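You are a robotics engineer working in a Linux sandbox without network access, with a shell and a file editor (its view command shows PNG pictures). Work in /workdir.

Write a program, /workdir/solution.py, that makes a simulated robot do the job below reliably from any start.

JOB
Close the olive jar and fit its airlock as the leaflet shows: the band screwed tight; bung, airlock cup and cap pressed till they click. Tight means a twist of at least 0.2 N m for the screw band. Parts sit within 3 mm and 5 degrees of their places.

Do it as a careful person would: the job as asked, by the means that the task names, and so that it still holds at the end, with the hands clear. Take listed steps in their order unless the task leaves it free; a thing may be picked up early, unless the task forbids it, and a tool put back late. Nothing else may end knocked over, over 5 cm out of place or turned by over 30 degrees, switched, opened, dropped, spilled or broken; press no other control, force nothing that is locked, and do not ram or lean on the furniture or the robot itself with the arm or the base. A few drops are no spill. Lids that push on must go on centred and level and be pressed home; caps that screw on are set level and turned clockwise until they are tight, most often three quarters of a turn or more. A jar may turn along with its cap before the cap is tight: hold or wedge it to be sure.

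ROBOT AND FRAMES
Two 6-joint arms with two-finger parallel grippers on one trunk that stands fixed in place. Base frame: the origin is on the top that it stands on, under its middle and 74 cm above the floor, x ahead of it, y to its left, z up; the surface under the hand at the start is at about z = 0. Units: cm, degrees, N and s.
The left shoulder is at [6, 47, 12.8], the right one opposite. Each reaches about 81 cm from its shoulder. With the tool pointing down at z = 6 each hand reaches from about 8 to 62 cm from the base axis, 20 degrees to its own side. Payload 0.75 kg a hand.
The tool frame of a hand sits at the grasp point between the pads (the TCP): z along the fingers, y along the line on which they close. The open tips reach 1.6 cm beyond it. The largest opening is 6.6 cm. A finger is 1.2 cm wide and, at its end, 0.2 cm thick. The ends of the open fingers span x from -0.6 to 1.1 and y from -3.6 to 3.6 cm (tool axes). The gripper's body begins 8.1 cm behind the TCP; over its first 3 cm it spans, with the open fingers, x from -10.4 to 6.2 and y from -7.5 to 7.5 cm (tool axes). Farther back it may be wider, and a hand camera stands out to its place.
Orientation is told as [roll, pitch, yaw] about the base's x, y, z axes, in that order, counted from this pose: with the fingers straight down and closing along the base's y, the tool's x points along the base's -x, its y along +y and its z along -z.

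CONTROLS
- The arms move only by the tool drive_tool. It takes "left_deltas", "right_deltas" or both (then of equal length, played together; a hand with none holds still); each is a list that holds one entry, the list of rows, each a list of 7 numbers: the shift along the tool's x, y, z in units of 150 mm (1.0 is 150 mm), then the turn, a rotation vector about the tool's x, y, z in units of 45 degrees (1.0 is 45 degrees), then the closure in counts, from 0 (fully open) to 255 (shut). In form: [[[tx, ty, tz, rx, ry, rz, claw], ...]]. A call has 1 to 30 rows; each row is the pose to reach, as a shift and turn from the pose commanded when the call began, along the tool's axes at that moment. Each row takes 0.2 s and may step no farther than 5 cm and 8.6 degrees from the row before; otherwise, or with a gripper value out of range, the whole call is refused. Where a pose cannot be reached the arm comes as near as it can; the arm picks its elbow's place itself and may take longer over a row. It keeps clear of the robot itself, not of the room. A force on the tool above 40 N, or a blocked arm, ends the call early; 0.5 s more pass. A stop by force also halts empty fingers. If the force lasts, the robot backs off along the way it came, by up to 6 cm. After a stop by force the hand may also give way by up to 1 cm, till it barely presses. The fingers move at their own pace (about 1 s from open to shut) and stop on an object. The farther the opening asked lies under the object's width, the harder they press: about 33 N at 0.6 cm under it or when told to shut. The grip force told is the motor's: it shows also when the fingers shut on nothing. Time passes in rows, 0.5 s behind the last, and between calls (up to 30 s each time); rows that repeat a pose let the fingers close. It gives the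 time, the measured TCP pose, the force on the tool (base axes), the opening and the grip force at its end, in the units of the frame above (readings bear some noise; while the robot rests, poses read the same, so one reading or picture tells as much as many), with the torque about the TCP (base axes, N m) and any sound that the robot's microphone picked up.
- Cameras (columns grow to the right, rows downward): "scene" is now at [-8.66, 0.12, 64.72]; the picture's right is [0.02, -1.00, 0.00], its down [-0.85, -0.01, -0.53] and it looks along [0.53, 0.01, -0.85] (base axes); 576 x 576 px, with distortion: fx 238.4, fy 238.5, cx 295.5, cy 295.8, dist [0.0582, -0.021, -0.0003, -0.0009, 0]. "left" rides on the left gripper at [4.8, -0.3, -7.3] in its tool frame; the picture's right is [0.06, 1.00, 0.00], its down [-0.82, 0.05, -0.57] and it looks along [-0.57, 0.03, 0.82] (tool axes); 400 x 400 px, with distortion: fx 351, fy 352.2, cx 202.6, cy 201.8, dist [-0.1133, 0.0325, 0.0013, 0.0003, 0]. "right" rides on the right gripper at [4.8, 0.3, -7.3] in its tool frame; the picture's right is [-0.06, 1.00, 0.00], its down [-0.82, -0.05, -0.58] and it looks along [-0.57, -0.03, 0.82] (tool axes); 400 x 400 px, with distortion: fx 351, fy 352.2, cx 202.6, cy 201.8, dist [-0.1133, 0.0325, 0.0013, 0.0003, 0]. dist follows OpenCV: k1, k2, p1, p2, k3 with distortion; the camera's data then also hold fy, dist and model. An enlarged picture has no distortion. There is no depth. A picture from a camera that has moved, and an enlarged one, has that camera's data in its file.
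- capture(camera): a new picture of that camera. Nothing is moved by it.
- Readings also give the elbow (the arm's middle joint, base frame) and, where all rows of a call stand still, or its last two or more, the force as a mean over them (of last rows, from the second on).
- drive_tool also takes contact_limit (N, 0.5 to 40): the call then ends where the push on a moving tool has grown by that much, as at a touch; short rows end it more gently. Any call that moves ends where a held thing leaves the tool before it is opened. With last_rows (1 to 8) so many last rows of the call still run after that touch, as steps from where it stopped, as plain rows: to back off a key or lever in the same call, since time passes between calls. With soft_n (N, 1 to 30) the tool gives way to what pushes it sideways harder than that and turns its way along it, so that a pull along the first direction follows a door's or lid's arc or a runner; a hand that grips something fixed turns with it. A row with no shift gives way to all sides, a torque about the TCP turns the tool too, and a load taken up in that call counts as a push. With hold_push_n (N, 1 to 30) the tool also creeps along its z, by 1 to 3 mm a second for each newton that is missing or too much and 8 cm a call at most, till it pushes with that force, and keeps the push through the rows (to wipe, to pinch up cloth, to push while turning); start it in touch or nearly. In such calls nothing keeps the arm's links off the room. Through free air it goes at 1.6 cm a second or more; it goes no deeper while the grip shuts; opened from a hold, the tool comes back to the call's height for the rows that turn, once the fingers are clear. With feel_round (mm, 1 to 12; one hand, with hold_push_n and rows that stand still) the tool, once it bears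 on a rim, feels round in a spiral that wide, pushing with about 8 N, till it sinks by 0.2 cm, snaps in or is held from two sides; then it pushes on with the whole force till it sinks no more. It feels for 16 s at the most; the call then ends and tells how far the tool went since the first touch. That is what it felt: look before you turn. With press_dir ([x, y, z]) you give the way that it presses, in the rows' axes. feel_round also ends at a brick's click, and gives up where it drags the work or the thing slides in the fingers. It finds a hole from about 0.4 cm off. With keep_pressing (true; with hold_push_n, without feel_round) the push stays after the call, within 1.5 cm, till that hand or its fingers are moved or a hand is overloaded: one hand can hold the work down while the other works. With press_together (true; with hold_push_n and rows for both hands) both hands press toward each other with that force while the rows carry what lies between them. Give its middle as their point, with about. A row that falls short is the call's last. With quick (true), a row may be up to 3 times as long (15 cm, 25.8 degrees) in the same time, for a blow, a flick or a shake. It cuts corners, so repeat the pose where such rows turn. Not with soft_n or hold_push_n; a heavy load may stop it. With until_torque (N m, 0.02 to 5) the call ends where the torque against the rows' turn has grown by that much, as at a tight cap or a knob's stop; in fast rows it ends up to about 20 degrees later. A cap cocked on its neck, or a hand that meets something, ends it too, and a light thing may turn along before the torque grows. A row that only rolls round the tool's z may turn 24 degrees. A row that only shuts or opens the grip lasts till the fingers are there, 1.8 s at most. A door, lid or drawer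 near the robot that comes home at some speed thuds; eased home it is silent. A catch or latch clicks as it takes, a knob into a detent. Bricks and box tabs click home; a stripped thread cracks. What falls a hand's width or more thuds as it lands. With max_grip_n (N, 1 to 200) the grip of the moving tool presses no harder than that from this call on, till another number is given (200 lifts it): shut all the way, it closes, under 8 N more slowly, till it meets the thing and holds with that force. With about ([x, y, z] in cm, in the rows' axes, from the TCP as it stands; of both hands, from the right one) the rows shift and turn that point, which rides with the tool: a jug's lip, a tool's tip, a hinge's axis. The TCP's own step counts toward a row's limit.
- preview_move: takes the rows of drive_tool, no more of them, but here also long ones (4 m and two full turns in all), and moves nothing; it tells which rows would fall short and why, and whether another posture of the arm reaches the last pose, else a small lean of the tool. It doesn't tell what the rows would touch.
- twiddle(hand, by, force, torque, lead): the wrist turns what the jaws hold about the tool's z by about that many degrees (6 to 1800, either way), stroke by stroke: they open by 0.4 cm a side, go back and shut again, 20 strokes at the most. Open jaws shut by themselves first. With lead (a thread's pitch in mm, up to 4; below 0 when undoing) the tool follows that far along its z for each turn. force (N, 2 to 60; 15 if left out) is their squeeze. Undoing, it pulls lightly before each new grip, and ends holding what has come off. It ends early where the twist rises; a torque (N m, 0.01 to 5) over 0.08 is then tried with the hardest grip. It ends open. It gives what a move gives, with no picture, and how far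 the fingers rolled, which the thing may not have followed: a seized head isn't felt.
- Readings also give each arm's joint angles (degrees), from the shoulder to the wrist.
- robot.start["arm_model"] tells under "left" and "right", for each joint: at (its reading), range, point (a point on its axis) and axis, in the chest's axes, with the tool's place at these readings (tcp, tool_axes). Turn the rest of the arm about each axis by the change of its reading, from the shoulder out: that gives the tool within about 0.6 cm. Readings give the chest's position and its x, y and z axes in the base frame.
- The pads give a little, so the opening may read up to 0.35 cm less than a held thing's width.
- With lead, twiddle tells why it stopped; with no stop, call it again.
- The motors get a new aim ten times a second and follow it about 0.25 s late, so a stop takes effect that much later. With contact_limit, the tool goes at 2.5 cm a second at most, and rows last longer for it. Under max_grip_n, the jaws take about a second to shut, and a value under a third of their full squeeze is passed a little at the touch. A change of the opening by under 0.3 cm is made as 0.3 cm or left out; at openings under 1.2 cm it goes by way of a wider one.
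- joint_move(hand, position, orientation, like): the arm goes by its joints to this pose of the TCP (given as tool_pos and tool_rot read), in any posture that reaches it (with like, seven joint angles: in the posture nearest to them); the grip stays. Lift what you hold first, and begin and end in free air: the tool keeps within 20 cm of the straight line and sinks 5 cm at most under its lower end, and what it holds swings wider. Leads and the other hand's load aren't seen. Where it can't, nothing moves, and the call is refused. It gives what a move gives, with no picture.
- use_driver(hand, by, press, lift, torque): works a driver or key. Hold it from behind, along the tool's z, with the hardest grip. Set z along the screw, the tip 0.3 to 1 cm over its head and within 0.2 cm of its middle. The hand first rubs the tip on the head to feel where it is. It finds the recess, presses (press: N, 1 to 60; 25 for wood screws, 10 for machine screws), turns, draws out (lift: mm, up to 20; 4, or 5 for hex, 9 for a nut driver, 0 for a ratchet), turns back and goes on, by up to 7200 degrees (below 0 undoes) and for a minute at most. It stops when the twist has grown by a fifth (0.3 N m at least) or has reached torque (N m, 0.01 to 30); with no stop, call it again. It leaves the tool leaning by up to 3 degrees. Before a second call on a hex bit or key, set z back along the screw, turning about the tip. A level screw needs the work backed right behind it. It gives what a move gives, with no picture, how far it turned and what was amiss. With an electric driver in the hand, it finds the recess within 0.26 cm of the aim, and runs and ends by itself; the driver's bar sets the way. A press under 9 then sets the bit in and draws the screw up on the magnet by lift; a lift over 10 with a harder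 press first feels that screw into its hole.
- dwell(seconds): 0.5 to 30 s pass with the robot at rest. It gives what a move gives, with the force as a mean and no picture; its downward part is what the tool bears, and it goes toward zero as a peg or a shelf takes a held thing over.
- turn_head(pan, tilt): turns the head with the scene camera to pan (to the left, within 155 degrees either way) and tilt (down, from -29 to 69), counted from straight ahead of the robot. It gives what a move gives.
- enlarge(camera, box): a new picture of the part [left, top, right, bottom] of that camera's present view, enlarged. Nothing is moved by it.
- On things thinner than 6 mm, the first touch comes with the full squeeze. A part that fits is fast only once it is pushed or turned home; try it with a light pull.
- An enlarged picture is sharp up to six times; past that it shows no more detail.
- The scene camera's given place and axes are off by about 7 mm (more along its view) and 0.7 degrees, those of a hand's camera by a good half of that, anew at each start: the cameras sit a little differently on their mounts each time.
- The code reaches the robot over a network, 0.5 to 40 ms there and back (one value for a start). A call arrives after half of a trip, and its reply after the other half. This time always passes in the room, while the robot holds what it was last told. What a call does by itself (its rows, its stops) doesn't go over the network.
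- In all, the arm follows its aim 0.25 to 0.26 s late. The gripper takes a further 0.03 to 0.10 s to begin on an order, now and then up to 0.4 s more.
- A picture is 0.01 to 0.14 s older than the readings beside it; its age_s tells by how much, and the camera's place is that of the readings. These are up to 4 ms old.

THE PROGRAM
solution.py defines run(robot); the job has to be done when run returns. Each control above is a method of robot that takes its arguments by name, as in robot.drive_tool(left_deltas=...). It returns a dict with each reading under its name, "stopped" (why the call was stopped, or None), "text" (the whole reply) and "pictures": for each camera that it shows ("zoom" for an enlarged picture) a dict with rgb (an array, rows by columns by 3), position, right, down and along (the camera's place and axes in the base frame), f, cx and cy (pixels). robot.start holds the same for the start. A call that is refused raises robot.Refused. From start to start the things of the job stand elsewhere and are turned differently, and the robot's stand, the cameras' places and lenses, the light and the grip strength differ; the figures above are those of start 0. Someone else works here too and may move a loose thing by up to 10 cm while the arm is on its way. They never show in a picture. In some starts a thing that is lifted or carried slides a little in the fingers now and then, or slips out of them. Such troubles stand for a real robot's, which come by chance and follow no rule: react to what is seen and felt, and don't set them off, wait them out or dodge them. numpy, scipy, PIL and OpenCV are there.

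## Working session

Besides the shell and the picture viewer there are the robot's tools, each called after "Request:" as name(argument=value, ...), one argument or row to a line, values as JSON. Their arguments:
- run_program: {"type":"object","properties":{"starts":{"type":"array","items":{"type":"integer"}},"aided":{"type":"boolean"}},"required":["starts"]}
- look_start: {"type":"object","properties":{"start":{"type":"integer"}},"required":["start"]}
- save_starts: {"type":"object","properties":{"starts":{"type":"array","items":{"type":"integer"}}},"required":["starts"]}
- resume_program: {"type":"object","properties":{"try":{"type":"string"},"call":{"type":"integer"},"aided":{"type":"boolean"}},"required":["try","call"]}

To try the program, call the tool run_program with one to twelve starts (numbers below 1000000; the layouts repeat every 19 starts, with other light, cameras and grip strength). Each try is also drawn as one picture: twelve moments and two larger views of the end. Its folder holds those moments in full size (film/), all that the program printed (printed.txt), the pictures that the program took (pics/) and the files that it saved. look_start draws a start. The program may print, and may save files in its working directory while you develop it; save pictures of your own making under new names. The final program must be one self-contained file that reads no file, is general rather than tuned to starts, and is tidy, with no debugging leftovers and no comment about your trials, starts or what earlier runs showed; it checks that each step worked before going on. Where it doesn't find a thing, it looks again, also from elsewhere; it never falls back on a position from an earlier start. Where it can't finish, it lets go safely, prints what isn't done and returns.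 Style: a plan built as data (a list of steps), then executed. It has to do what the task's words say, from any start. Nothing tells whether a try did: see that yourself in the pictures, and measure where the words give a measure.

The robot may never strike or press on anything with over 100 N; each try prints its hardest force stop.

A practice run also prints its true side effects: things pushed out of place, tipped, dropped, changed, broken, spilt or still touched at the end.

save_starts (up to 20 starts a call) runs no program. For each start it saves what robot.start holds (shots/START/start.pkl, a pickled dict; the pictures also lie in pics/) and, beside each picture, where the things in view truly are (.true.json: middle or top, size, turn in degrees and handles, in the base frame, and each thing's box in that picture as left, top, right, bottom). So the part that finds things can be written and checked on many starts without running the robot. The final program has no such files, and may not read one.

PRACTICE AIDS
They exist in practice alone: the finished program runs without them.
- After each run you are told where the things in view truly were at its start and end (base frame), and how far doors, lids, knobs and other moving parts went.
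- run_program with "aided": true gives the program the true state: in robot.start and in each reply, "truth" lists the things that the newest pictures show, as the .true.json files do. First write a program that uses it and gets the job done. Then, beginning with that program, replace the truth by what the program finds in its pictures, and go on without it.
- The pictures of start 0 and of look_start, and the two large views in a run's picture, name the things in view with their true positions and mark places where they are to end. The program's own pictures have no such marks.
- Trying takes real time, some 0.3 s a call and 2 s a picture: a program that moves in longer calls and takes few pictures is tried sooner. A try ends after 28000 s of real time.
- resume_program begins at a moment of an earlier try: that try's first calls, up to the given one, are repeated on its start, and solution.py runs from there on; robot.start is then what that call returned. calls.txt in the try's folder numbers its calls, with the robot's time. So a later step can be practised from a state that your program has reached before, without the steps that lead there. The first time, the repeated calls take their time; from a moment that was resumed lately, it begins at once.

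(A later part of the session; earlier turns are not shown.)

```bash
cd /workdir; cat src/h_job.py
```

```text
# ---------------------------------------------------------------- the job

IN_VIEW = np.array([-1.0, 0.0, 7.5])    # where in the tool's frame an empty hand has what it looks at
TILTS = range(-40, 51, 5)               # how far the tool can lean just above the table
HOVER = 0.45                            # how far above its entry a part is brought into line
PLACE_LIMIT = 0.27                      # how far from its place a part may end
STROKE, SCREW_PUSH, SCREW_TORQUE, THREAD = 100.0, 10.0, 0.28, 450.0
TROUBLES = 24


def backed(pose, distance):
    """The pose drawn back along the line of sight of the hand's camera."""
    return pose[0] - distance * pose[1] @ (-0.57, 0.0, 0.82), pose[1]


def stack_height(names):
    """How high the jar stands with those parts on it."""
    return max([SHAPES["jar"].height] + [PARTS[name].top for name in names])


def resting(body, slant):
    """The body set on the table at a slant, under where it is."""
    laid = Body(body.parts, SHAPES[body.name].foot_height(slant) * UP, slanted(slant, bearing(body.axis)))
    return laid.moved(flat(body.middle - laid.middle))


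class Job:
    def __init__(self, robot):
        self.link = Link(robot)
        self.hands = self.link.hands
        self.room = Room(self.hands)
        self.hold = None                # how the part in hand is held
        self.clicks = {}                # for each part brought to the jar: the clicks that had been heard till then
        self.descents, self.turned = 0, 0.0
        self.sightings = {}             # where each hand last saw the jar, for their readings differ

    @property
    def jar(self):
        return self.room.things["jar"]

    def seat(self, part):
        return Body(((part.name, 0.0),), self.jar.at(part.seat))

    def stack(self, *names):
        return Body(tuple((name, PARTS[name].seat if name in PARTS else 0.0) for name in names), self.jar.pos)

    def nearest(self, point):
        return sorted(self.hands, key=lambda hand: np.linalg.norm(hand.shoulder - point))

    # -- choosing hands and grasps

    def grasp(self, hand, part, body, pitch, rise=5.0, spare=3.0, margin=0.0):
        """The best tool axes for holding the part at a pitch where the body is, or None."""
        best, most = None, -np.inf
        first = bearing(body.axis if sideways(body.axis) > 0.02 else body.pos - hand.shoulder)
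        for azimuth in first + np.arange(0, 360, 180 if sideways(body.axis) > 0.4 else 15):
            axes = body.frame() @ tool_axes(azimuth, pitch)
            poses = [part.pose(body, axes, clear) for clear in (0.0, rise / 2, rise)]
            if any(hand.inverse(*pose, spare + hand.caution) is None for pose in poses[::-2]):
                continue
            joints = hand.inverse(*poses[0])
            opening, touched = min(part.width + 2.2, FULL_OPENING), (part.name, None if body.loose else "jar")
            free = min(self.room.clearance(hand, pose, opening, touched, margin=margin) for pose in poses)
            merit = min(free, 4.0) - 0.005 * abs(joints[5]) - 0.02 * abs(joints[3])
            if free > SAFE and merit > most:
                best, most = axes, merit
        return best

    def ways_to_seat(self, part):
        """Hands, pitches and tool axes with which the part can be set in its place, the best first.

        Ways that stretch an arm count only where there are no others."""
        for spare in (4.0, 3.0, 2.0, 1.0, 0.0):
            ways = [(hand, pitch, self.grasp(hand, part, self.seat(part), pitch, part.entry - part.seat + 2.0, spare))
                    for pitch in part.pitches for hand in self.nearest(self.jar.pos)]
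            if ways := [way for way in ways if way[2] is not None]:
                return ways
        raise Trouble(f"no hand can reach the place of the {part.name}")

    def free_spots(self, body, slant):
        """Ways to set the body on the table at a slant, clear of everything, the roomiest first."""
        grid = np.array([(x, y, 0.0) for x in range(10, 47, 5) for y in range(-35, 36, 5)])
        gaps = self.room.gaps(grid, [body.name])
        merit = np.minimum(gaps, 13.0) - 0.04 * np.linalg.norm(grid - body.middle, axis=1)
        for spot in grid[[i for i in np.argsort(-merit) if gaps[i] > 7.0]]:
            for azimuth in range(0, 360, 30 if slant else 360):
                yield resting(replace(body, axis=slanted(90.0, azimuth)), slant).moved_to(spot)

    def way_down(self, part, body, holders, takers=()):
        """How one of the holders, as (hand, pitch), can set the body down: as nearly as usual as may be, and where
        one of the takers can grasp it."""
        usual = SHAPES[part.name].rests[0]
        for slant in range(usual, 181, 5):
            able = [(hand, pitch) for hand, pitch in holders
                    if any(TILTS[0] <= (pitch + side * slant + 180) % 360 - 180 <= TILTS[-1] for side in (1, -1))]
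            for spot in self.free_spots(body, slant) if able else ():
                grasps = (self.grasp(hand, part, spot, pitch, spare=4.5, margin=1.0) for hand, pitch in takers)
                if not takers or any(axes is not None for axes in grasps):
                    for hand, pitch in able[:8]:
                        axes = self.grasp(hand, part, spot, pitch)
                        if axes is not None:
                            return hand, pitch, spot, axes
            if able and takers:
                break
        raise Trouble(f"no hand can bring the {part.name} to a better place")

    def way_to_relay(self, part, body):
        """How to bring a part nearer to being seated: right way up, or within reach of a hand that can."""
        pitches = dict.fromkeys((tilt + side * round(body.slant) + 180) % 360 - 180
                                for tilt in sorted(TILTS, key=abs) for side in (1, -1))
        grasps = {(hand, pitch): self.grasp(hand, part, body, pitch) for pitch in pitches for hand in self.hands}
        holders = [holder for holder, axes in grasps.items() if axes is not None]
        takers = [] if body.upset else [way[:2] for way in self.ways_to_seat(part)[:6]]
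        hand, pitch, spot, axes = self.way_down(part, body, holders, takers)
        return hand, grasps[hand, pitch], spot, axes

    def way_to_screw(self, part):
        """The hand and the tool axes at the start of a stroke, tilted as little as may be."""
        seat = self.seat(part).moved(part.short * UP)
        for tilt in range(0, 45, 2):
            for hand in self.nearest(seat.pos):
                ends = [tool_axes(bearing(seat.pos - hand.shoulder) + side * STROKE / 2, tilt) for side in (1, -1)]
                poses = [part.pose(seat, axes, clear) for axes in ends for clear in (0.0, 3.0)]
                if all(hand.inverse(*pose, 1.3 + hand.caution / 2) is not None
                       and self.room.clearance(hand, pose, touched=["jar"]) > SAFE for pose in poses):
                    return hand, ends[0]
        raise Trouble(f"no hand can turn the {part.name}")

    # -- getting about

    def travel(self, hand, goal):
        for other in self.hands:
            if other is not hand:
                self.park(other)
        high = hand.reaching(goal[0] + 2.0 * UP, goal[1])
        hand.play(self.room.route(hand, high) + line(high, (goal[0], high[1]), 0.8))

    def park(self, hand):
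        if not hand.parked:
            hand.play(self.room.route(hand, hand.home))

    # -- looking

    def head_charts(self, places):
        """Charts of the whole table and of the parts of it round the places."""
        whole = View(self.link.picture("scene"))
        whole.white = table_white(whole)
        boxes = [frame_round(whole.project([(x, y, 0.0)]), whole.size, 200) for x, y in places]
        return [Chart(whole)] + [Chart(View(self.link.picture("scene", box), whole.white)) for box in boxes]

    def hand_charts(self, places):
        """Charts of the table round the places, one after the other, as a hand sees it from high above."""
        for place in (np.array([x, y, 0.0]) for x, y in places):
            hand = self.nearest(place)[0]
            way = flat(place - hand.shoulder)
            out = np.clip(sideways(way) - 2.0, 22.0, 42.0)
            tilt = np.degrees(np.arctan2(sideways(way) - out + 5.0, 35.0)) - 23.0
            self.travel(hand, (flat(hand.shoulder) + out * unit(way) + 30.0 * UP, tool_axes(bearing(way), tilt)))
            yield Chart(hand.view())

    def survey(self):
        """Chart the table from the head: the jar, the things in the way and the parts that lie loose."""
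        for hand in self.hands:
            self.park(hand)
        whole, *near = self.head_charts([(24.0, y) for y in (0.0, 28.0, -28.0)])
        known = [flat(self.jar.pos)] if self.room.things else []
        nearby = [place + far * heading(a) for place in known for far in (4.5, 9.0) for a in range(0, 360, 40)]
        from_above = (([chart], known) for chart in self.hand_charts([(25, 0), (40, 10), (40, -10)]))
        for charts, places in chain([([whole, *near], known), ([whole], nearby)], from_above):
            jars = [jar for chart in charts for jar in chart.jars(places) if self.room.on_table(jar.pos, 6.0)]
            if jars:
                break
        else:
            raise Trouble("the jar is not to be seen")
        jar = max(jars, key=lambda body: body.support)
        self.sightings = {hand: pos for hand, pos in self.sightings.items() if sideways(pos - jar.pos) < 2.5}
        holders = [column for chart in near for column in chart.holder() if self.room.on_table(column, 2.0)]
        self.room.fixtures = np.reshape(whole.leaflet() + holders, (-1, 4))
        loose = [body for chart in near for body in chart.parts(PARTS, jar, self.room.stack_top)]
        self.room.things = {"jar": jar, **sorted_out(loose)}

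    def find(self, name):
        """Where the part lies; if that is not known, the head looks to the table's ends and the hands all over it."""
        def charts():
            yield from self.head_charts([(x, y) for x in (6.0, 48.0) for y in (30.0, -30.0)])[1:]
            yield from self.hand_charts([1.4 * self.jar.pos[:2], *product((12, 42), (12, -12, 40, -40))])

        for chart in charts() if name not in self.room.things else ():
            seen = chart.parts(ORDER[ORDER.index(name):], self.jar, self.room.stack_top)
            self.room.things = {**sorted_out(seen), **self.room.things}
            if name in self.room.things:
                break
        if name not in self.room.things:
            raise Trouble(f"the {name} is nowhere to be seen")
        return self.room.things[name]

    @staticmethod
    def sight(hand, body, reach, lean):
        """Measure a body near where it is expected, and what the hand holds, in one picture; gives body and view."""
        points = [spread(body.hull(), 0.8 * reach + 0.2)] + ([spread(hand.held.hull(), 0.5)] if hand.load else [])
        view = hand.view(np.vstack(points))
        held = [hand.refit_load(view)] if hand.load else []
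        return fit(view, body, reach, min(0.6 * reach, 1.0), lean, held), view

    def note_jar(self, hand, stack):
        """Take the jar's place from a sighting of what is stacked on it, and the tool's lean from its axis."""
        self.jar.pos = self.sightings[hand] = hand.level(stack).pos
        return replace(stack, pos=self.jar.pos, axis=UP)

    def recognise(self, hand, body):
        """A part as a first close look shows it, which may be elsewhere or the other way round than was thought."""
        seen, view = self.sight(hand, body, 3.0, 4.0 if body.loose and not body.upset else 5.0)
        if sideways(seen.axis) > 0.5:
            hinge = unit(np.cross(UP, seen.axis))
            guesses = [seen.moved(0.0, turn(about * UP) @ turn(dip * hinge)) for about in (0, 180) for dip in (0, 7, -7)]
            seen = max((fit(view, guess, 2.5, 0.7, 4.0) for guess in guesses),
                       key=lambda found: found.support + 3.0 * fill(view, found))
        if seen.support < 0.75 and body.loose:
            charted = Chart(hand.view()).parts([body.name], self.jar, self.room.stack_top)
            seen = max([seen] + [self.sight(hand, other, 1.5, 4.0)[0] for other in charted],
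                       key=lambda found: found.support)
        return confirmed(seen, 0.55)

    def hover(self, hand, body, pose_over, within):
        """Look and move until the hand waits at its pose over the body; gives the body as last seen."""
        for reach in (1.2, 0.6, 0.6, 0.6):
            hand.settle(*pose_over(body), within / 2)
            body = confirmed(self.sight(hand, body, reach, 1.0)[0])
            if sideways(pose_over(body)[0] - hand.pos) < within:
                break
        return body

    def gauge(self, hand, part):
        """The part as it is on the jar, how far that is from its seat and how far from upright.

        What it sits on is measured in the same picture, if that shows well; a part that then seems to be
        under its seat is nearer to the camera than it seems."""
        body, stack = hand.held or self.seat(part), self.stack(*part.sits_on)
        view = hand.view(np.vstack([spread(body.hull(), 0.8 if hand.load else 1.5), spread(stack.hull(), 0.5)]))
        if hand.load:
            body = hand.refit_load(view, [stack])
        else:
            raised = body.moved((part.entry - part.seat) * UP)
            guesses = [body, raised] + [raised.moved(0.0, turn(20.0 * heading(a))) for a in range(0, 360, 90)]
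            body = best_fit(view, guesses, 0.8, 12.0, [stack])
            body.support *= fill(view, body, [stack]) > 0.4
        seen = fit(view, stack, 0.5, 0.3, 0.5, [body])
        if seen.support > 0.7 and fill(view, seen, [body]) > 0.7:
            stack, ray = seen, body.middle - view.eye
            body = body.moved(ray * max(stack.at(part.seat)[2] - body.pos[2], 0.0) / min(ray[2], -1.0))
        return body, body.pos - stack.at(part.seat), angle(body.axis, stack.axis)

    def come_over(self, part):
        """Have an empty hand look down on a part's place on the jar from close by."""
        hand = min(self.hands, key=lambda near: np.linalg.norm(near.pos - self.jar.at(part.top)))
        if hand.axes[2, 2] < -0.8 and np.linalg.norm(hand.pos - self.jar.at(part.top)) < 10.0:
            hand.stroke(*hand.pose)
            return hand
        hand = self.nearest(self.jar.pos)[0]
        self.jar.pos, height = self.sightings.get(hand, self.jar.pos), max(part.top, self.room.stack_top)
        axes = hand.reaching(self.jar.at(height + 8.0), tool_axes(bearing(self.jar.pos - hand.shoulder), 15.0))[1]
        self.travel(hand, hand.reaching(self.jar.at(height), axes, IN_VIEW))
        for reach in (2.5, 0.8):
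            seen, view = self.sight(hand, self.stack(*part.sits_on, part.name), reach, 0.05)
            if seen.support < 0.6:
                bare = fit(view, self.stack(*part.sits_on), reach, 1.0, 0.05)
                seen = bare if bare.support > seen.support + 0.15 else seen
            self.note_jar(hand, confirmed(seen, 0.25))
            if reach > 1.0:
                hand.settle(self.jar.at(height + 4.0), axes, 0.3)
        return hand

    def in_place(self, part):
        """Whether the part is where it belongs; if it lies askew on the jar, the room is told so."""
        body, miss, slant = self.gauge(self.come_over(part), part)
        if body.support > 0.5:
            if miss[2] < part.proud and sideways(miss) < part.astray and slant < part.askew:
                return True
            self.room.things.setdefault(part.name, body)
        return False

    # -- handling a part

    def take(self, hand, part, axes):
        """Pick the part up and give it as it lay; gives None if it lies otherwise than was thought."""
        body = self.room.things[part.name]
        rise = body.hull()[:, 2].max() - body.at(part.pinch)[2] + part.bite + 0.7
        hand.claw = 255.0 * max(1 - (part.width + 2.2) / FULL_OPENING, 0.0)
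        looks = [hand.reaching(body.at(part.pinch), axes, share * IN_VIEW + (rise - 1.5) * UP) for share in (1, 0.7, 0.4)]
        self.travel(hand, max(looks, key=lambda pose: min(self.room.clearance(hand, pose), SAFE)))
        usual = body.loose and not body.upset
        for reach in (None, 1.0, 0.6, 0.6, 0.6):
            before = body
            body = self.sight(hand, body, reach, reach if usual else 5.0)[0] if reach else self.recognise(hand, body)
            if angle(body.axis, before.axis) > 25.0 or sideways(body.middle - before.middle) > 3.0:
                rest = min(SHAPES[part.name].rests, key=lambda slant: abs(slant - body.slant))
                self.room.things[part.name] = resting(body, rest) if body.loose else body
                return None
            self.room.things[part.name] = body = hand.level(confirmed(body)) if usual else confirmed(body)
            if sideways(body.axis) > 0.5:
                axes = turn((bearing(body.axis) - bearing(before.axis)) * UP) @ axes
            goal = part.pose(body, axes)[0]
            if reach and sideways(goal - hand.pos) < 0.13 and np.linalg.norm(turn_vector(axes @ hand.axes.T)) < 2.0:
                break
            hand.stroke(*part.pose(body, axes, rise))
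        hand.shift(goal + 0.15 * UP - hand.pos, 0.6)
        hand.grip(0.0, part.force)
        if hand.opening < 0.5 * part.width:
            raise Trouble(f"the fingers have missed the {part.name}")
        hand.held, self.hold = body, part
        del self.room.things[part.name]
        hand.shift(5.0 * UP)
        hand.refit_load(hand.view(spread(hand.held.hull(), 0.9)))
        return body

    @staticmethod
    def carrying(hand, body, axes, clear=0.0):
        """The pose near the given axes that brings the held part to where the body is, raised by clear."""
        axes = turn(swing(axes @ hand.load.axis, body.axis)) @ axes
        return body.pos - axes @ hand.load.pos + clear * UP, axes

    def set_down(self, hand, part, spot, axes):
        """Put the held part on the table; a flat one that comes down on its edge is drawn along until it lies."""
        pos, axes = self.carrying(hand, spot, axes)
        self.travel(hand, (pos + 4.0 * UP, axes))
        hand.settle(pos + 1.5 * UP, axes, 0.5)
        shape, way = SHAPES[part.name], [(pos - 0.8 * UP, axes)]
        if shape.radius > 0.75 * shape.height and 20.0 < spot.slant < 115.0:
            back = -heading(bearing(spot.axis))
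            sink = shape.foot_height(spot.slant) + part.pinch * (spot.axis[2] - 1.0) - 0.3
            way = [(pos + 0.7 * UP, axes), (pos + 2.5 * back - 0.7 * UP, axes),
                   (pos + 4.0 * back - sink * UP, turn(swing(axes[:, 2], -UP) / 2) @ axes)]
        for pose in way:
            for _ in range(2):
                if not hand.play(line(hand.pose, pose, 0.3), contact_limit=8.0)["stopped"] or hand.pos[2] < pos[2] + 0.7:
                    break
        self.room.things[part.name] = resting(hand.held, spot.slant)
        hand.let_go(2.2)
        hand.shift(6.0 * UP)

    def fetch(self, part):
        """Take the part with a grasp that can seat it, by way of other places if need be; gives hand and axes."""
        for _ in range(7):
            body = self.find(part.name)
            ways = [] if body.upset else self.ways_to_seat(part)
            ways = ((hand, self.grasp(hand, part, body, pitch), axes) for hand, pitch, axes in ways)
            hand, axes, seat_axes = next((way for way in ways if way[1] is not None), (None, None, None))
            if hand:
                if self.take(hand, part, axes):
                    return hand, seat_axes
                continue
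            hold = part.suiting(body)
            hand, axes, spot, spot_axes = self.way_to_relay(hold, body)
            if lay := self.take(hand, hold, axes):
                table = lay.loose * (lay.pos[2] - resting(lay, lay.slant).pos[2])
                self.set_down(hand, hold, spot.moved(table * UP), spot_axes)
                if body.upset:
                    self.survey()
        raise Trouble(f"no grasp can seat the {part.name}")

    def approach(self, hand, part, axes):
        """Bring the held part near the jar, to where the camera sees the jar's top past it."""
        self.jar.pos = self.sightings.get(hand, self.jar.pos)
        x, y, z = part.past
        for at in ((x, y, z), (x, -y, z + 1.0), (x + 1.0, y / 2 + 2.0, z - 2.0), (x + 1.0, -y / 2 - 2.0, z - 2.0)):
            pose = hand.reaching(self.jar.at(self.room.stack_top), axes, at)
            if self.room.clearance(hand, pose, hand.opening, load=hand.load) > SAFE:
                self.travel(hand, pose)
                seen = self.sight(hand, self.stack(*part.sits_on), 3.0, 1.5)[0]
                if seen.support > 0.55:
                    self.jar.pos = hand.level(seen).pos
                    return
        raise Trouble(f"the place of the {part.name} is not to be seen")

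    def align(self, hand, part, axes, bias):
        """Bring the held part into line just above its entry, less a bias; gives how far it is above its seat."""
        stack = self.stack(*part.sits_on)
        hand.settle(*backed(self.carrying(hand, stack, axes, part.entry + part.look[0]), part.look[1]), 0.2)
        stack, view = self.sight(hand, stack, 1.0, 1.5)
        mate = refine(view, replace(confirmed(stack), parts=stack.parts[-1:]), 0.05,
                      [hand.held, replace(stack, parts=stack.parts[:-1])][:len(stack.parts)], (0.3, 0.3, 0.01))
        offset = np.clip(flat(mate.pos - stack.pos), -0.15, 0.15) - bias
        stack = hand.level(stack)
        for within in np.linspace(0.07, 0.16, 7):
            hand.settle(*self.carrying(hand, stack.moved(offset), axes, part.entry + HOVER), 0.05)
            stack = self.note_jar(hand, confirmed(self.sight(hand, stack, 0.4, 0.1)[0], 0.4))
            miss = hand.held.pos - stack.at(part.seat) - offset
            if sideways(miss) < within:
                break
        if sideways(miss) > 0.5:
            raise Trouble(f"the {part.name} does not come into line with its place")
        return miss[2]

    def insert(self, part):
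        """Fetch a part, lower it into its place and let go of it; where it catches on a rim it is lifted again."""
        hand, axes = self.fetch(part)
        self.clicks[part.name] = self.link.clicks
        self.room.stack_top = stack_height(ORDER[:ORDER.index(part.name)])
        self.approach(hand, part, axes)
        grasp, bias, dither = hand.load, np.zeros(3), np.zeros(3)
        for _ in range(6):
            self.descents += 1
            hand.bear_down(self.align(hand, part, axes, bias + dither) - part.short, part.push)
            miss = self.gauge(hand, part)[1]
            hand.ease()
            if miss[2] > part.proud and part.feel:
                hand.feel(part.feel)
                miss = self.gauge(hand, part)[1]
            if miss[2] < part.proud and sideways(miss) < part.play:
                hand.let_go(part.release)
                self.room.stack_top = max(self.room.stack_top, part.top)
                hand.shift((self.jar.at(self.room.stack_top)[2] + 1.5 - hand.fingers().middle[2]) * UP, 0.8)
                return
            if miss[2] < part.proud:
                bias += 0.7 * flat(miss)
            else:
                dither = 0.09 * heading(137.5 * self.descents)
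            hand.shift((part.entry + 1.5 - part.seat - miss[2]) * UP, 0.8)
            if angle(grasp.axis, hand.load.axis) > 20.0 or (hand.load.pos - grasp.pos) @ grasp.axis > 0.7:
                break
        raise Trouble(f"the {part.name} does not go into its place")

    def press(self, hand, part, body, force, aside=None, drag=None):
        """Press on the top of a part with the finger tips, or with them shut beside its axis, and drag it along."""
        axes, height = hand.axes, SHAPES[part.name].height

        def pose_over(target, clear=1.5):
            spot = target.at(height) + (0.0 if aside is None else turn(swing(UP, target.axis)) @ aside)
            return spot + clear * UP - FINGER_TIP * axes[:, 2], axes

        hand.grip(part.tips if aside is None else 0.0)
        body = self.hover(hand, body, pose_over, 0.15)
        hand.bear_down(hand.pos[2] - pose_over(body, -0.2)[0][2], force)
        if drag is not None:
            hand.shift(drag, 0.1)
        hand.ease()
        hand.shift(2.0 * UP, 0.8)
        if aside is not None:
            hand.grip(part.tips)
        hand.stroke(*pose_over(body, 2.5))
        return body

    # -- the steps of the plan

    def put(self, part):
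        """Set a part in its place, unless it is there."""
        if part.name not in self.clicks or part.name in self.room.things or not self.in_place(part):
            self.turned = 0.0
            self.insert(part)
            if not self.in_place(part):
                raise Trouble(f"the {part.name} does not lie in its place")

    def flatten(self, part):
        """Press a part down, then again where it stands high; where it rides on the rim it is dragged off it."""
        hand = self.come_over(part)
        self.press(hand, part, self.seat(part), 12.0)
        for force in (8.0, 10.0, 12.0, 14.0, None):
            body, _, slant = self.gauge(hand, part)
            if confirmed(body) and slant < (1.5 if force else 3.0):
                return
            if force:
                low = unit(flat(body.axis))
                self.press(hand, part, body, force, -part.aside * low, 0.05 * force * low if slant > 4.5 else None)
        self.room.things[part.name] = body
        self.insert(part)
        raise Trouble(f"the {part.name} had to be set in anew")

    def centre(self, part):
        """Drag a part that hangs off the axis towards it."""
        hand = self.come_over(part)
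        for _ in range(5):
            body, miss, _ = self.gauge(hand, part)
            if confirmed(body) and sideways(miss) < PLACE_LIMIT:
                return
            self.press(hand, part, body, 2.0, drag=-flat(miss))
        raise Trouble(f"the {part.name} hangs off the axis")

    def click(self, part):
        """Press a part, harder each time, until its click is heard."""
        forces, body = [8.0, 12.0, 16.0, 19.0, 22.0, 25.0], self.seat(part)
        hand = self.link.clicks == self.clicks[part.name] and self.come_over(part)
        while self.link.clicks == self.clicks[part.name]:
            if not forces:
                raise Trouble(f"the {part.name} does not click")
            body = self.press(hand, part, body, forces.pop(0))

    def screw(self, part):
        """Turn the band clockwise, stroke by stroke, pressing the jar on the table so that it stays put.

        It is tight when it has gone down its thread and a fresh stroke meets the torque at once."""
        hand, axes = self.way_to_screw(part)
        self.jar.pos = self.sightings.get(hand, self.jar.pos)
        body = self.seat(part).moved(part.short * UP)
        hand.claw = 0.0
        self.travel(hand, hand.reaching(body.middle, axes, IN_VIEW))
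        body = hand.level(confirmed(self.sight(hand, body, 2.5, 3.0)[0]))
        for _ in range(10):
            hand.play(line(hand.pose, part.pose(body, axes, 3.0), 3.0))
            body = self.hover(hand, body, lambda band: part.pose(band, axes, 2.2), 0.15)
            hand.bear_down(hand.pos[2] - part.pose(body, axes)[0][2])
            hand.grip(0.0)
            hand.bear_down(0.0, SCREW_PUSH)
            went, stopped = hand.twist(body.at(part.pinch), STROKE, SCREW_TORQUE)
            self.turned += went
            hand.ease()
            hand.grip(FULL_OPENING)
            hand.shift(3.0 * UP, 0.8)
            if stopped and went < 20.0 and self.turned > THREAD:
                return
        raise Trouble(f"the {part.name} does not get tight")

    # -- running the plan

    def withdraw(self):
        """Get the hands clear and empty."""
        for hand in self.hands:
            if not hand.parked and self.room.things:
                hand.retreat()
            if hand.load:
                pitch = round(np.degrees(np.arctan2(-hand.load.axis[0], -hand.load.axis[2])))
                self.set_down(hand, self.hold, *self.way_down(self.hold, hand.held, [(hand, pitch)])[2:])

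    def start_afresh(self, plan, step):
        """Chart the table anew; gives the step that puts the part now due, or an earlier one that has come off."""
        self.withdraw()
        self.survey()
        for hand in self.hands:
            if not hand.calibrated:
                hand.calibrate()
        due = ORDER.index(plan[step][1])
        while due and ORDER[due - 1] in self.room.things and not self.in_place(PARTS[ORDER[due - 1]]):
            due -= 1
        return plan.index(("put", ORDER[due]))

    def execute(self, plan):
        """Work through the steps, starting afresh after each trouble; gives those that are not done."""
        step = 0
        for _ in range(TROUBLES):
            try:
                step = self.start_afresh(plan, step)
                for action, name in plan[step:]:
                    getattr(self, action)(PARTS[name])
                    step += 1
                break
            except Trouble as trouble:
                print(f"{' '.join(plan[step])}: {trouble}")
        for _ in range(4):
            try:
                self.withdraw()
                for hand in self.hands:
                    self.park(hand)
                break
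            except Trouble as trouble:
                print(f"withdrawing: {trouble}")
        return plan[step:]


def run(robot):
    left = Job(robot).execute(PLAN)
    print("not done: " + ", ".join(" ".join(step) for step in left) if left else "done")
```

```bash
cd /workdir; cat dev/dbg.py; cat src/e_arm.py
```

```text
import pickle, sys, time, traceback
np.set_printoptions(precision=2, suppress=True, linewidth=160)
LOG=open('log.txt','w'); SAVED=[]; CTX={'tag':'','link':None,'n':0}
def pr(*a): print(f"[{CTX['n']} {CTX['link'].state['t'] if CTX['link'] else 0:.0f}]",*a,file=LOG,flush=True)
KEY={'olive jar':'jar','stoneware weight':'weight','rubber seal':'seal','lid with a hole':'lid','airlock float':'float','screw band':'band','rubber bung':'bung','airlock cup':'cup','airlock cap':'cap','airlock holder':'holder','leaflet':'leaflet'}
def plain(v): return dict(vars(v)) if hasattr(v,'pos') else [plain(x) for x in v] if isinstance(v,(list,tuple)) and v and hasattr(v[0],'pos') else v
def keep(tag,view,**kw): SAVED.append(dict(tag=tag,n=CTX['n'],view=dict(vars(view)),**{k:plain(v) for k,v in kw.items()}))
def dump(): pickle.dump(SAVED,open('saved.pkl','wb'))
def show(h,tag=''):
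    s=h.link.state
    pr(tag,'p',h.pos,'F',h.reading('contact_force'),s.get(h.side+'_mean force'),'M',h.reading('moment'),'w',h.opening,h.reading('grasp_force'))
_fit=fit
def fit(view,model,reach,depth,lean,others=()):
    out=_fit(view,model,reach,depth,lean,others); name='+'.join(n for n,_ in model.parts) if hasattr(model,'parts') else 'fingers'
    keep(name,view,guess=model,body=out,others=list(others),args=(reach,depth,lean))
    pr(f'  fit#{len(SAVED)-1}',name,'moved',out.middle-model.middle,'turn',swing(model.axis,out.axis) if hasattr(model,'parts') else '','at',out.pos,f'sup {out.support:.2f}', f'fill {fill(view,out,others):.2f}' if hasattr(model,'parts') else '', f'rel {others[0].pos-out.at(others[0].pos[2]-out.pos[2])}' if others else '')
    return out
_call=Link.call
def call(self,name,**a):
    CTX['link']=self; CTX['n']+=1
    r=_call(self,name,**a)
    if r.get('stopped'): pr('STOP',r['stopped'])
    if name not in('capture','enlarge'):
        lines=[l for l in r['text'].split('\n') if not l.startswith(('left_','right_','t:','chest','head','stopped in')) and l.strip() and 'joints allow' not in l]
        if lines: pr('TEXT',' | '.join(lines)[:400])
    if 'truth' in r and name in('capture','enlarge'):
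        T={KEY[t['name']]:t for t in r['truth']}; CTX.setdefault('T',{}).update(T); J=CTX['T'].get('jar')
        if J:
            near=[f"{k} {np.array(t['centre'])-flat(J['centre'])} tilt {t['tilt']}"+(f" yaw {t['yaw']}" if k=='band' else '') for k,t in T.items() if t['centre'][2]>10 and k!='leaflet']
            if 'jar' in T and T['jar']['centre']+[T['jar']['yaw'],T['jar']['tilt']]!=CTX.get('J'): CTX['J']=T['jar']['centre']+[T['jar']['yaw'],T['jar']['tilt']]; near.append(f"JAR {CTX['J']}")
            near=[x for x in near if x not in CTX.get('near',[])]; CTX['near']=CTX.get('near',[])[-12:]+near
            if near: pr('   TRUE','; '.join(near))
    return r
Link.call=call
def traced(cls,*names):
    for n in names:
        def wrap_(f,n=n):
            def g(self,*a,**k):
                pr(n,*[x.side if isinstance(x,Hand) else x.name if isinstance(x,Part) else x for x in a if isinstance(x,(str,int,float,Hand,Part))])
                return f(self,*a,**k)
            return g
        if hasattr(cls,n): setattr(cls,n,wrap_(getattr(cls,n)))
traced(Job,'take','align','way_to_relay','put','screw','press','in_place','start_afresh','centre','flatten','click','set_down','approach','come_over')
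_gauge=Job.gauge
def gauge(self,h,n):
    x,m,b=_gauge(self,h,n); pr('GAUGE',n.name,'held' if h.load else 'free',m,f'slant {b:.1f} sup {x.support:.2f} w {h.opening}'); return x,m,b
Job.gauge=gauge
_bear=Hand.bear_down
def bear(self,depth,force=0.0):
    p=self.pos; r=_bear(self,depth,force); pr(f'bear {depth:.2f} {force} went',self.pos-p,'F',self.reading('contact_force')); return r
Hand.bear_down=bear
_feel=Hand.feel
def feel(self,w):
    p=self.pos; _feel(self,w); pr(f'FEEL {w} went',self.pos-p)
Hand.feel=feel
_play=Hand.play
def play(self,poses,**o):
    r=_play(self,poses,**o)
    if 'until_torque' in o: show(self,f'STROKE q6 {self.joints[5]}')
    return r
Hand.play=play
_survey=Job.survey
def survey(self):
    _survey(self); pr('SURVEY',' '.join(f"{n}{b.middle[:2]}s{b.slant:.0f}:{b.support:.2f}" for n,b in self.room.things.items()),'fix',len(self.room.fixtures))
Job.survey=survey
_init=Trouble.__init__
def tinit(self,*a): Exception.__init__(self,*a); pr('TROUBLE',*a)
Trouble.__init__=tinit
_parts=Chart.parts; _jars=Chart.jars
def quiet(f):
    def g(self,*a):
        global fit
        loud=fit; fit=_fit
        if f is _parts: keep('chart',self.view)
        try: return f(self,*a)
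        finally: fit=loud
    return g
Chart.parts=quiet(_parts); Chart.jars=quiet(_jars)

def from_truth(job,things):
    T={KEY[t['name']]:t for t in things}; cols=[]
    for n,t in T.items():
        c=np.array(t['centre'],float)
        if n=='leaflet':
            for a in np.arange(-21,21.1,3):
                for b in np.arange(-9,9.1,3): cols.append((*(c+a*heading(t['yaw'])+b*heading(t['yaw']+90))[:2],2,26.5*(1-abs(b)/9.65)))
        elif n=='holder': cols+=[(c[0],c[1]+d,3.4,2.2) for d in(-1.5,1.5)]
        elif n=='cup' and t['tilt']>45: ax=heading(t['yaw']+CUPSIGN); job.room.things[n]=Body(((n,0.),),c-3.5*ax,ax)
        else: job.room.things[n]=Body(((n,0.),),flat(c))
    job.room.fixtures=np.array(cols)
CUPSIGN=-90
def resumed(robot):
    if 'arm_model' not in robot.start:
        robot.start['arm_model']={'left':{'point':[0,[6,47,0]]},'right':{'point':[0,[6,-47,0]]}}
    if len(robot.start.get('pictures',()))<3:
        robot.start['pictures']={s:robot.capture(camera=s)['pictures'][s] for s in('left','right','scene')}
    return robot
def midjob(robot,upto):
    job=Job(robot); names=list(PARTS); job.placed=names[:names.index(upto)]; job.clicks={n:-1 for n in job.placed}
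    job.room.stack_top=max([16.5]+[PARTS[n].seat+SHAPES[n].height for n in job.placed])
    T={KEY[t['name']]:t for t in robot.capture(camera='scene')['truth']}
    for h in job.hands:
        if not h.parked: h.grip(6.6); h.shift(4*UP)
    job.room.things={'jar':Body((('jar',0.),),flat(T['jar']['centre']))}
    job.survey()
    for h in job.hands: h.grip(6.6); h.calibrate()
    return job
def experiment(f):
    def run(robot):
        try: f(resumed(robot))
        except Exception: pr(traceback.format_exc()); print(traceback.format_exc()[-400:])
        finally: dump()
    return run

# ---------------------------------------------------------------- the arms

TOOL_DOWN = np.diag([-1.0, 1.0, -1.0])
UPPER_ARM, FOREARM, HAND_LENGTH, WRIST_REACH = np.array([6.0, 0.0, 30.0]), 30.0, 20.0, 60.3
JOINT_LOW = np.array([-173.0, -102.0, 20.0, -173.0, 5.0, -173.0])
JOINT_HIGH = np.array([173.0, 68.0, 172.0, 173.0, 124.0, 173.0])
JOINT_SLACK = np.array([1.1, 2.8, 1.7, 1.5, 1.5, 1.5])
JOINT_STIFFNESS = np.array([43.0, 265.0, 227.0, 10.0, 37.0, 10.0])
SHOULDER, ELBOW = 1, 2
FULL_OPENING = 6.6


class Trouble(Exception):
    """Something did not go as it should."""


def confirmed(body, least=0.5):
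    if body.support < least:
        raise Trouble(f"the {body.name} is not where it was expected")
    return body


def tool_axes(azimuth, tilt):
    """Fingers down, leaning by tilt towards the azimuth; they close across it, the camera trails."""
    return turn((0, 0, azimuth)) @ turn((0, -tilt, 0)) @ TOOL_DOWN


def frame_round(pixels, size, least):
    """A square box inside the picture that holds the pixels."""
    low, high = np.clip(pixels.min(0), 0, size), np.clip(pixels.max(0), 0, size)
    side = int(np.clip((high - low).max(), least, size.min()))
    corner = np.clip((low + high - side) / 2, 0, size - side).astype(int)
    return [int(v) for v in (*corner, *(corner + side))]


class Arm:
    """Kinematics of one arm; lean is how the tool truly stands against its reading, in the arm's plane."""

    def __init__(self, side, shoulder):
        self.side, self.shoulder = side, np.array(shoulder, float)
        self.sense = -1.0 if side == "left" else 1.0
        self.lean = np.zeros(3)
        self.caution = 0.0              # more room that plans leave it, once it has fallen short of a pose

    def fall_short(self):
        self.caution = min(self.caution + 1.0, 3.0)
        raise Trouble(f"the {self.side} arm does not reach its goal")

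    def plane(self, pos):
        return turn((0, 0, bearing(pos - self.shoulder)))

    def lean_at(self, pos):
        return turn(self.plane(pos) @ self.lean)

    def chain(self, q):
        """Elbow, wrist, TCP, tool axes and the six joint axes."""
        waist = turn((0, 0, self.sense * q[0]))
        elbow = self.shoulder + waist @ turn((0, q[1], 0)) @ UPPER_ARM
        forearm = waist @ turn((0, q[1] + q[2], 0)) @ turn((0, 0, self.sense * q[3]))
        wrist = elbow + FOREARM * forearm[:, 2]
        axes = forearm @ turn((0, q[4], 0)) @ turn((0, 0, self.sense * q[5]))
        hinges = [self.sense * UP, waist[:, 1], waist[:, 1], self.sense * forearm[:, 2], forearm[:, 1],
                  self.sense * axes[:, 2]]
        tcp = wrist + HAND_LENGTH * axes[:, 2]
        return elbow, wrist, tcp, self.lean_at(tcp) @ axes, np.array(hinges)

    def forward(self, q):
        return self.chain(q)[2:4]

    def jacobian(self, q):
        """Shift (cm) and turn (degrees) of the TCP for a degree of each joint."""
        elbow, wrist, tcp, _, hinges = self.chain(q)
        pivots = np.array([self.shoulder, self.shoulder, elbow, wrist, wrist, wrist])
        return np.column_stack([np.radians(np.cross(hinges, tcp - pivots)), hinges]).T

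    def reach(self, pos, axes):
        """From the shoulder to the wrist, as the readings have it."""
        return pos - HAND_LENGTH * self.lean_at(pos).T @ axes[:, 2] - self.shoulder

    def inverse(self, pos, axes, spare=0.0):
        """Joint angles with the elbow up, or None unless the pose is in reach with so many cm to spare."""
        reach, axes = self.reach(pos, axes), self.lean_at(pos).T @ axes
        upper, distance = np.linalg.norm(UPPER_ARM), np.linalg.norm(reach)
        if not 5.0 < distance < WRIST_REACH - spare:
            return None
        crook = angle(UP, UPPER_ARM)
        bend = np.degrees(np.arccos((distance ** 2 - upper ** 2 - FOREARM ** 2) / (2 * upper * FOREARM)))
        lift = np.degrees(np.arccos((distance ** 2 + upper ** 2 - FOREARM ** 2) / (2 * upper * distance)))
        q = [self.sense * bearing(reach), angle(UP, reach) - lift - crook, bend + crook]
        rest = (turn((0, 0, bearing(reach))) @ turn((0, q[1] + q[2], 0))).T @ axes
        q += [self.sense * bearing(rest[:, 2]), angle(UP, rest[:, 2]), self.sense * bearing(rest[2] * (-1, 1, 0))]
        q, margin = np.array(q), min(3 * spare, 7.0)
        return q if np.all((q >= JOINT_LOW + margin) & (q <= JOINT_HIGH - margin)) else None

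    def drawn_in(self, pos, axes, spare):
        """The pose, shifted level towards the shoulder if it is not in reach with so many cm to spare."""
        reach = self.reach(pos, axes)
        most = np.sqrt(max((WRIST_REACH - spare) ** 2 - reach[2] ** 2, 0.0))
        return pos - max(sideways(reach) - most, 0.0) * unit(flat(reach)), axes

    def glide(self, pose, point, step, count, resting):
        """Poses that shift and turn a point of the tool by equal steps, as well as may be with some joints at rest.

        The big joints have so much friction that they would not follow small changes anyway."""
        q, poses = self.inverse(*pose), []
        if q is None:
            self.fall_short()
        lever, moving = (point - pose[0]) @ pose[1], np.delete(np.arange(6), resting)
        for _ in range(4 * count):
            axes, jacobian = self.forward(q)[1], self.jacobian(q)
            jacobian[:3] += np.radians(np.cross(jacobian[3:].T, axes @ lever).T)
            weight = np.diag([1.0, 1.0, 1.0 if len(moving) > 4 else 0.0, 0.0, 0.0, 0.0])
            weight[3:, 3:] = 0.1 * (np.eye(3) - 0.95 * np.outer(axes[:, 1], axes[:, 1]))
            q[moving] += np.linalg.lstsq(weight @ jacobian[:, moving], weight @ step / 4, rcond=1e-4)[0]
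            poses.append(self.forward(q))
        return poses[3::4]

    def reaching(self, point, axes, at=(0.0, 0.0, 0.0)):
        """A pose that has the point at that place of the tool's frame, tilted as little as the arm needs."""
        for tilt in sorted(range(-30, 64, 3), key=abs):
            tilted = turn(-tilt * self.plane(point)[:, 1]) @ axes
            if self.inverse(point - tilted @ at, tilted, 2.5) is not None:
                return point - tilted @ at, tilted
        return point - axes @ at, axes


def line(start, goal, step):
    """Poses along the straight way between two poses."""
    shift, rotation = goal[0] - start[0], turn_vector(goal[1] @ start[1].T)
    count = int(max(np.linalg.norm(shift) / step, np.linalg.norm(rotation) / min(7.0, 5 * step))) + 1
    return [(start[0] + shift * k / count, turn(rotation * k / count) @ start[1]) for k in range(1, count + 1)]


class Hand(Arm):
    """One arm with its gripper and camera; load is what it holds, in the tool's frame."""

    def __init__(self, link, side):
        start = link.robot.start
        super().__init__(side, np.add(start["arm_model"][side]["point"][1], start["chest position"]))
        self.link, self.claw, self.load = link, 0.0, None
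        self.strain = np.zeros(6)
        self.camera = View(start["pictures"][side])
        self.camera.eye = (self.camera.eye - self.pos) @ self.axes
        self.camera.axes = self.axes.T @ self.camera.axes
        self.mount, self.calibrated = np.zeros(3), False
        rest = flat(self.shoulder) + (22.0, 4.0 * self.sense, 32.0)
        self.home = rest, tool_axes(bearing(rest - self.shoulder), 0.0)

    def reading(self, name):
        return self.link.state[f"{self.side}_{name}"]

    @property
    def pos(self):
        return np.array(self.reading("tool_pos"), float)

    @property
    def read_axes(self):
        return Rotation.from_euler("xyz", self.reading("tool_rot"), degrees=True).as_matrix() @ TOOL_DOWN

    @property
    def axes(self):
        return self.lean_at(self.pos) @ self.read_axes

    @property
    def pose(self):
        return self.pos, self.axes

    @property
    def joints(self):
        return np.delete(np.array(self.reading("joint angles"), float), 2)

    @property
    def opening(self):
        return float(self.reading("grip_width"))

    @property
    def parked(self):
        return np.linalg.norm(self.pos - self.home[0]) < 4.0

    @property
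    def held(self):
        return self.load and self.load.moved(self.pos, self.axes, np.zeros(3))

    @held.setter
    def held(self, body):
        self.load = body and body.moved(-self.pos, self.axes.T, self.pos)

    # -- moving

    def play(self, poses, **options):
        """Run through poses, told against the present reading; gives the last reply.

        The arm is never stretched out fully, for its elbow could swing through and stay there."""
        now, *reaches = (np.linalg.norm(self.reach(*pose)) for pose in (self.pose, *poses))
        if max(reaches) > max(now + 0.1, WRIST_REACH - 0.6):
            self.fall_short()
        poses = [(self.pos, self.read_axes)] + [(pos, self.lean_at(pos).T @ axes) for pos, axes in poses]
        for first in range(0, len(poses) - 1, 30):
            pos, axes = poses[first]
            rows = [[*(axes.T @ (p - pos) / 15.0), *(turn_vector(axes.T @ a) / 45.0), self.claw]
                    for p, a in poses[first + 1:first + 31]]
            reply = self.link.call("drive_tool", **{self.side + "_deltas": [np.array(rows).tolist()]}, **options)
            if reply["stopped"]:
                self.strain[:] = 0.0
                if "left the tool" in reply["stopped"]:
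                    self.load = None
                    raise Trouble(f"the {self.side} hand has lost what it held")
                if not {"contact_limit", "until_torque", "feel_round"} & set(options):
                    raise Trouble(f"the {self.side} arm {reply['stopped']}")
                break
            if "out of reach" in reply["text"]:
                self.fall_short()
        return reply

    def shift(self, shift, step=1.5, **options):
        return self.play(line(self.pose, (self.pos + shift, self.axes), step), **options)

    def stroke(self, pos, axes):
        """Come down on a pose with every joint sliding the same way each time, so that friction repeats."""
        q = self.inverse(pos, axes)
        jacobian = self.jacobian(self.joints if q is None else q)
        way = np.where(np.linalg.lstsq(jacobian, np.r_[-UP, 0, 0, 0], rcond=1e-3)[0] < -0.5, -1.0, 1.0)
        way[SHOULDER] = 1.0
        way[3] = -1.0 if jacobian[:3, 0] @ jacobian[:3, 3] > 0 else 1.0
        back = -jacobian @ (way * JOINT_SLACK)
        high = self.drawn_in(pos + flat(back[:3]) + max(back[2], 2.0) * UP, turn(back[3:]) @ axes, 1.5)
        self.play(line(self.pose, high, 2.5) + [high] + line(high, (pos, axes), 0.8))

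    def settle(self, pos, axes, within):
        """Stroke until the reading is that near to the pose, sideways."""
        for _ in range(6):
            self.stroke(pos, axes)
            if sideways(pos - self.pos) < within and abs(pos[2] - self.pos[2]) < 0.5:
                break
            within *= 1.15

    def bear_down(self, depth, force=0.0):
        """Go straight down, then wind up the soft joints just so that they push straight down with a force."""
        down, count = np.r_[-UP, 0, 0, 0], int(abs(depth) / 0.35) + 1
        rising = np.linalg.lstsq(self.jacobian(self.joints), down, rcond=1e-3)[0][SHOULDER] < 0
        point = self.held.middle if self.load else self.fingers().middle
        way = self.glide(self.pose, point, down * depth / count, count, [SHOULDER] if rising else [])
        q = self.inverse(*way[-1])
        q = self.joints if q is None else q
        torque = np.degrees(self.jacobian(q)[2]) / 100.0 * -force
        aim = q + np.degrees(torque / JOINT_STIFFNESS)
        self.play(way + line(way[-1], self.forward(aim), 0.5))
        self.strain += aim - self.joints

    def feel(self, width):
        """Push down lightly and feel round in a spiral of so many mm until the tool sinks."""
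        self.play([self.pose] * 2, hold_push_n=5.0, feel_round=width, press_dir=(-UP @ self.read_axes).tolist())

    def twist(self, point, degrees, torque):
        """Turn clockwise about a point, up to a torque; gives how far it went."""
        before = bearing(self.axes[:, 1])
        way = self.glide(self.pose, point, np.r_[0, 0, 0, -UP * degrees / 30], 30, [SHOULDER, ELBOW])
        stopped = self.play(way, until_torque=torque)["stopped"]
        return (before - bearing(self.axes[:, 1]) + 90.0) % 360.0 - 90.0, bool(stopped)

    def ease(self):
        """Take back what the command has gone beyond the touch."""
        pos, axes = self.forward(self.joints - self.strain)
        self.strain[:] = 0.0
        self.play(line(self.pose, self.drawn_in(pos + 0.3 * UP, axes, 1.0), 0.8))

    def retreat(self):
        """Get clear of whatever the hand is at."""
        if not self.load:
            self.let_go(0.6)
        self.ease()
        if self.pos[2] < 31.0:
            self.play(line(self.pose, self.drawn_in(self.pos + 4.0 * UP, self.axes, 2.5), 1.5))

    def grip(self, opening, force=200.0):
        self.claw = float(np.clip(255.0 * (1 - opening / FULL_OPENING), 0, 255))
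        self.play([self.pose] * 2, max_grip_n=force)

    def let_go(self, by):
        self.load = None
        self.grip(min(self.opening + by, FULL_OPENING))

    # -- looking

    def fingers(self):
        return Fingers(self.pos, self.axes, self.opening)

    def view(self, points=None):
        """A picture from the hand, enlarged round the given points."""
        box = None
        if points is not None:
            box = frame_round(self.camera.project((points - self.pos) @ self.axes - self.mount), self.camera.size, 100)
        view = View(self.link.picture(self.side, box), self.camera.white)
        lean = self.lean_at(self.pos)
        view.eye = self.pos + lean @ (view.eye - self.pos) + self.axes @ self.mount
        view.axes = lean @ view.axes
        view.fingers = self.fingers().shadows(view)
        return view

    def calibrate(self):
        """Learn the camera's colour cast from the table, and its true place from the open fingers."""
        view = self.view()
        self.camera.white = view.white = table_white(view)
        found = fit(view, self.fingers(), 1.8, 2.5, 0.5)
        if found.support > 0.6:
            self.mount -= (found.pos - self.pos) @ self.axes
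        self.calibrated = True

    def refit_load(self, view, others=()):
        """Measure anew how the part sits in the fingers, in which it may have given way, slid or swung."""
        pads, hinge = self.pos + (FINGER_TIP - 0.4) * self.axes[:, 2], self.axes[:, 1]
        ovals, bulge = SHAPES[self.load.name].ovals, np.cross(hinge, self.held.axis)
        if len(ovals) > 1:
            give = 0.55 * np.outer(bulge, bulge) - np.outer(hinge, hinge)
            shapes = [replace(self.held, squash=np.eye(3) + oval * give) for oval in ovals]
            self.held = max(shapes, key=lambda body: fit(view, body, 0.7, 0.5, 3.0, others).support)
        guesses = [self.held.moved(0.0, turn(swung * hinge), pads) for swung in (0, 13, -13, 26, -26, 40, -40)]
        body = best_fit(view, guesses, 0.7, 8.0, others)
        if np.linalg.norm(body.middle - self.held.middle) > 2.5:
            raise Trouble(f"the {body.name} is not in the {self.side} hand")
        self.held = confirmed(body, 0.35 if fill(view, body, others) > 0.8 else 0.55)
        return self.held

    def level(self, body):
        """Learn the tool's lean from a body that is known to rest as usual; gives the body set right."""
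        correction = swing(body.axis, slanted(SHAPES[body.parts[0][0]].rests[0], bearing(body.axis)))
        self.lean += correction @ self.plane(self.pos)
        return body.moved(0.0, turn(correction), self.pos)


class Link:
    """The robot, with its latest readings."""

    def __init__(self, robot):
        self.robot, self.state, self.clicks = robot, dict(robot.start), 0
        self.hands = [Hand(self, side) for side in ("left", "right")]

    def call(self, name, **arguments):
        try:
            reply = getattr(self.robot, name)(**arguments)
        except self.robot.Refused as refusal:
            raise Trouble(f"the robot refused: {refusal}") from refusal
        self.state.update(reply)
        self.clicks += any(text.startswith("heard") and "snap" in text for text in reply["text"].splitlines())
        return reply

    def picture(self, camera, box=None):
        if box is None:
            return self.call("capture", camera=camera)["pictures"][camera]
        return self.call("enlarge", camera=camera, box=box)["pictures"]["zoom"]
```

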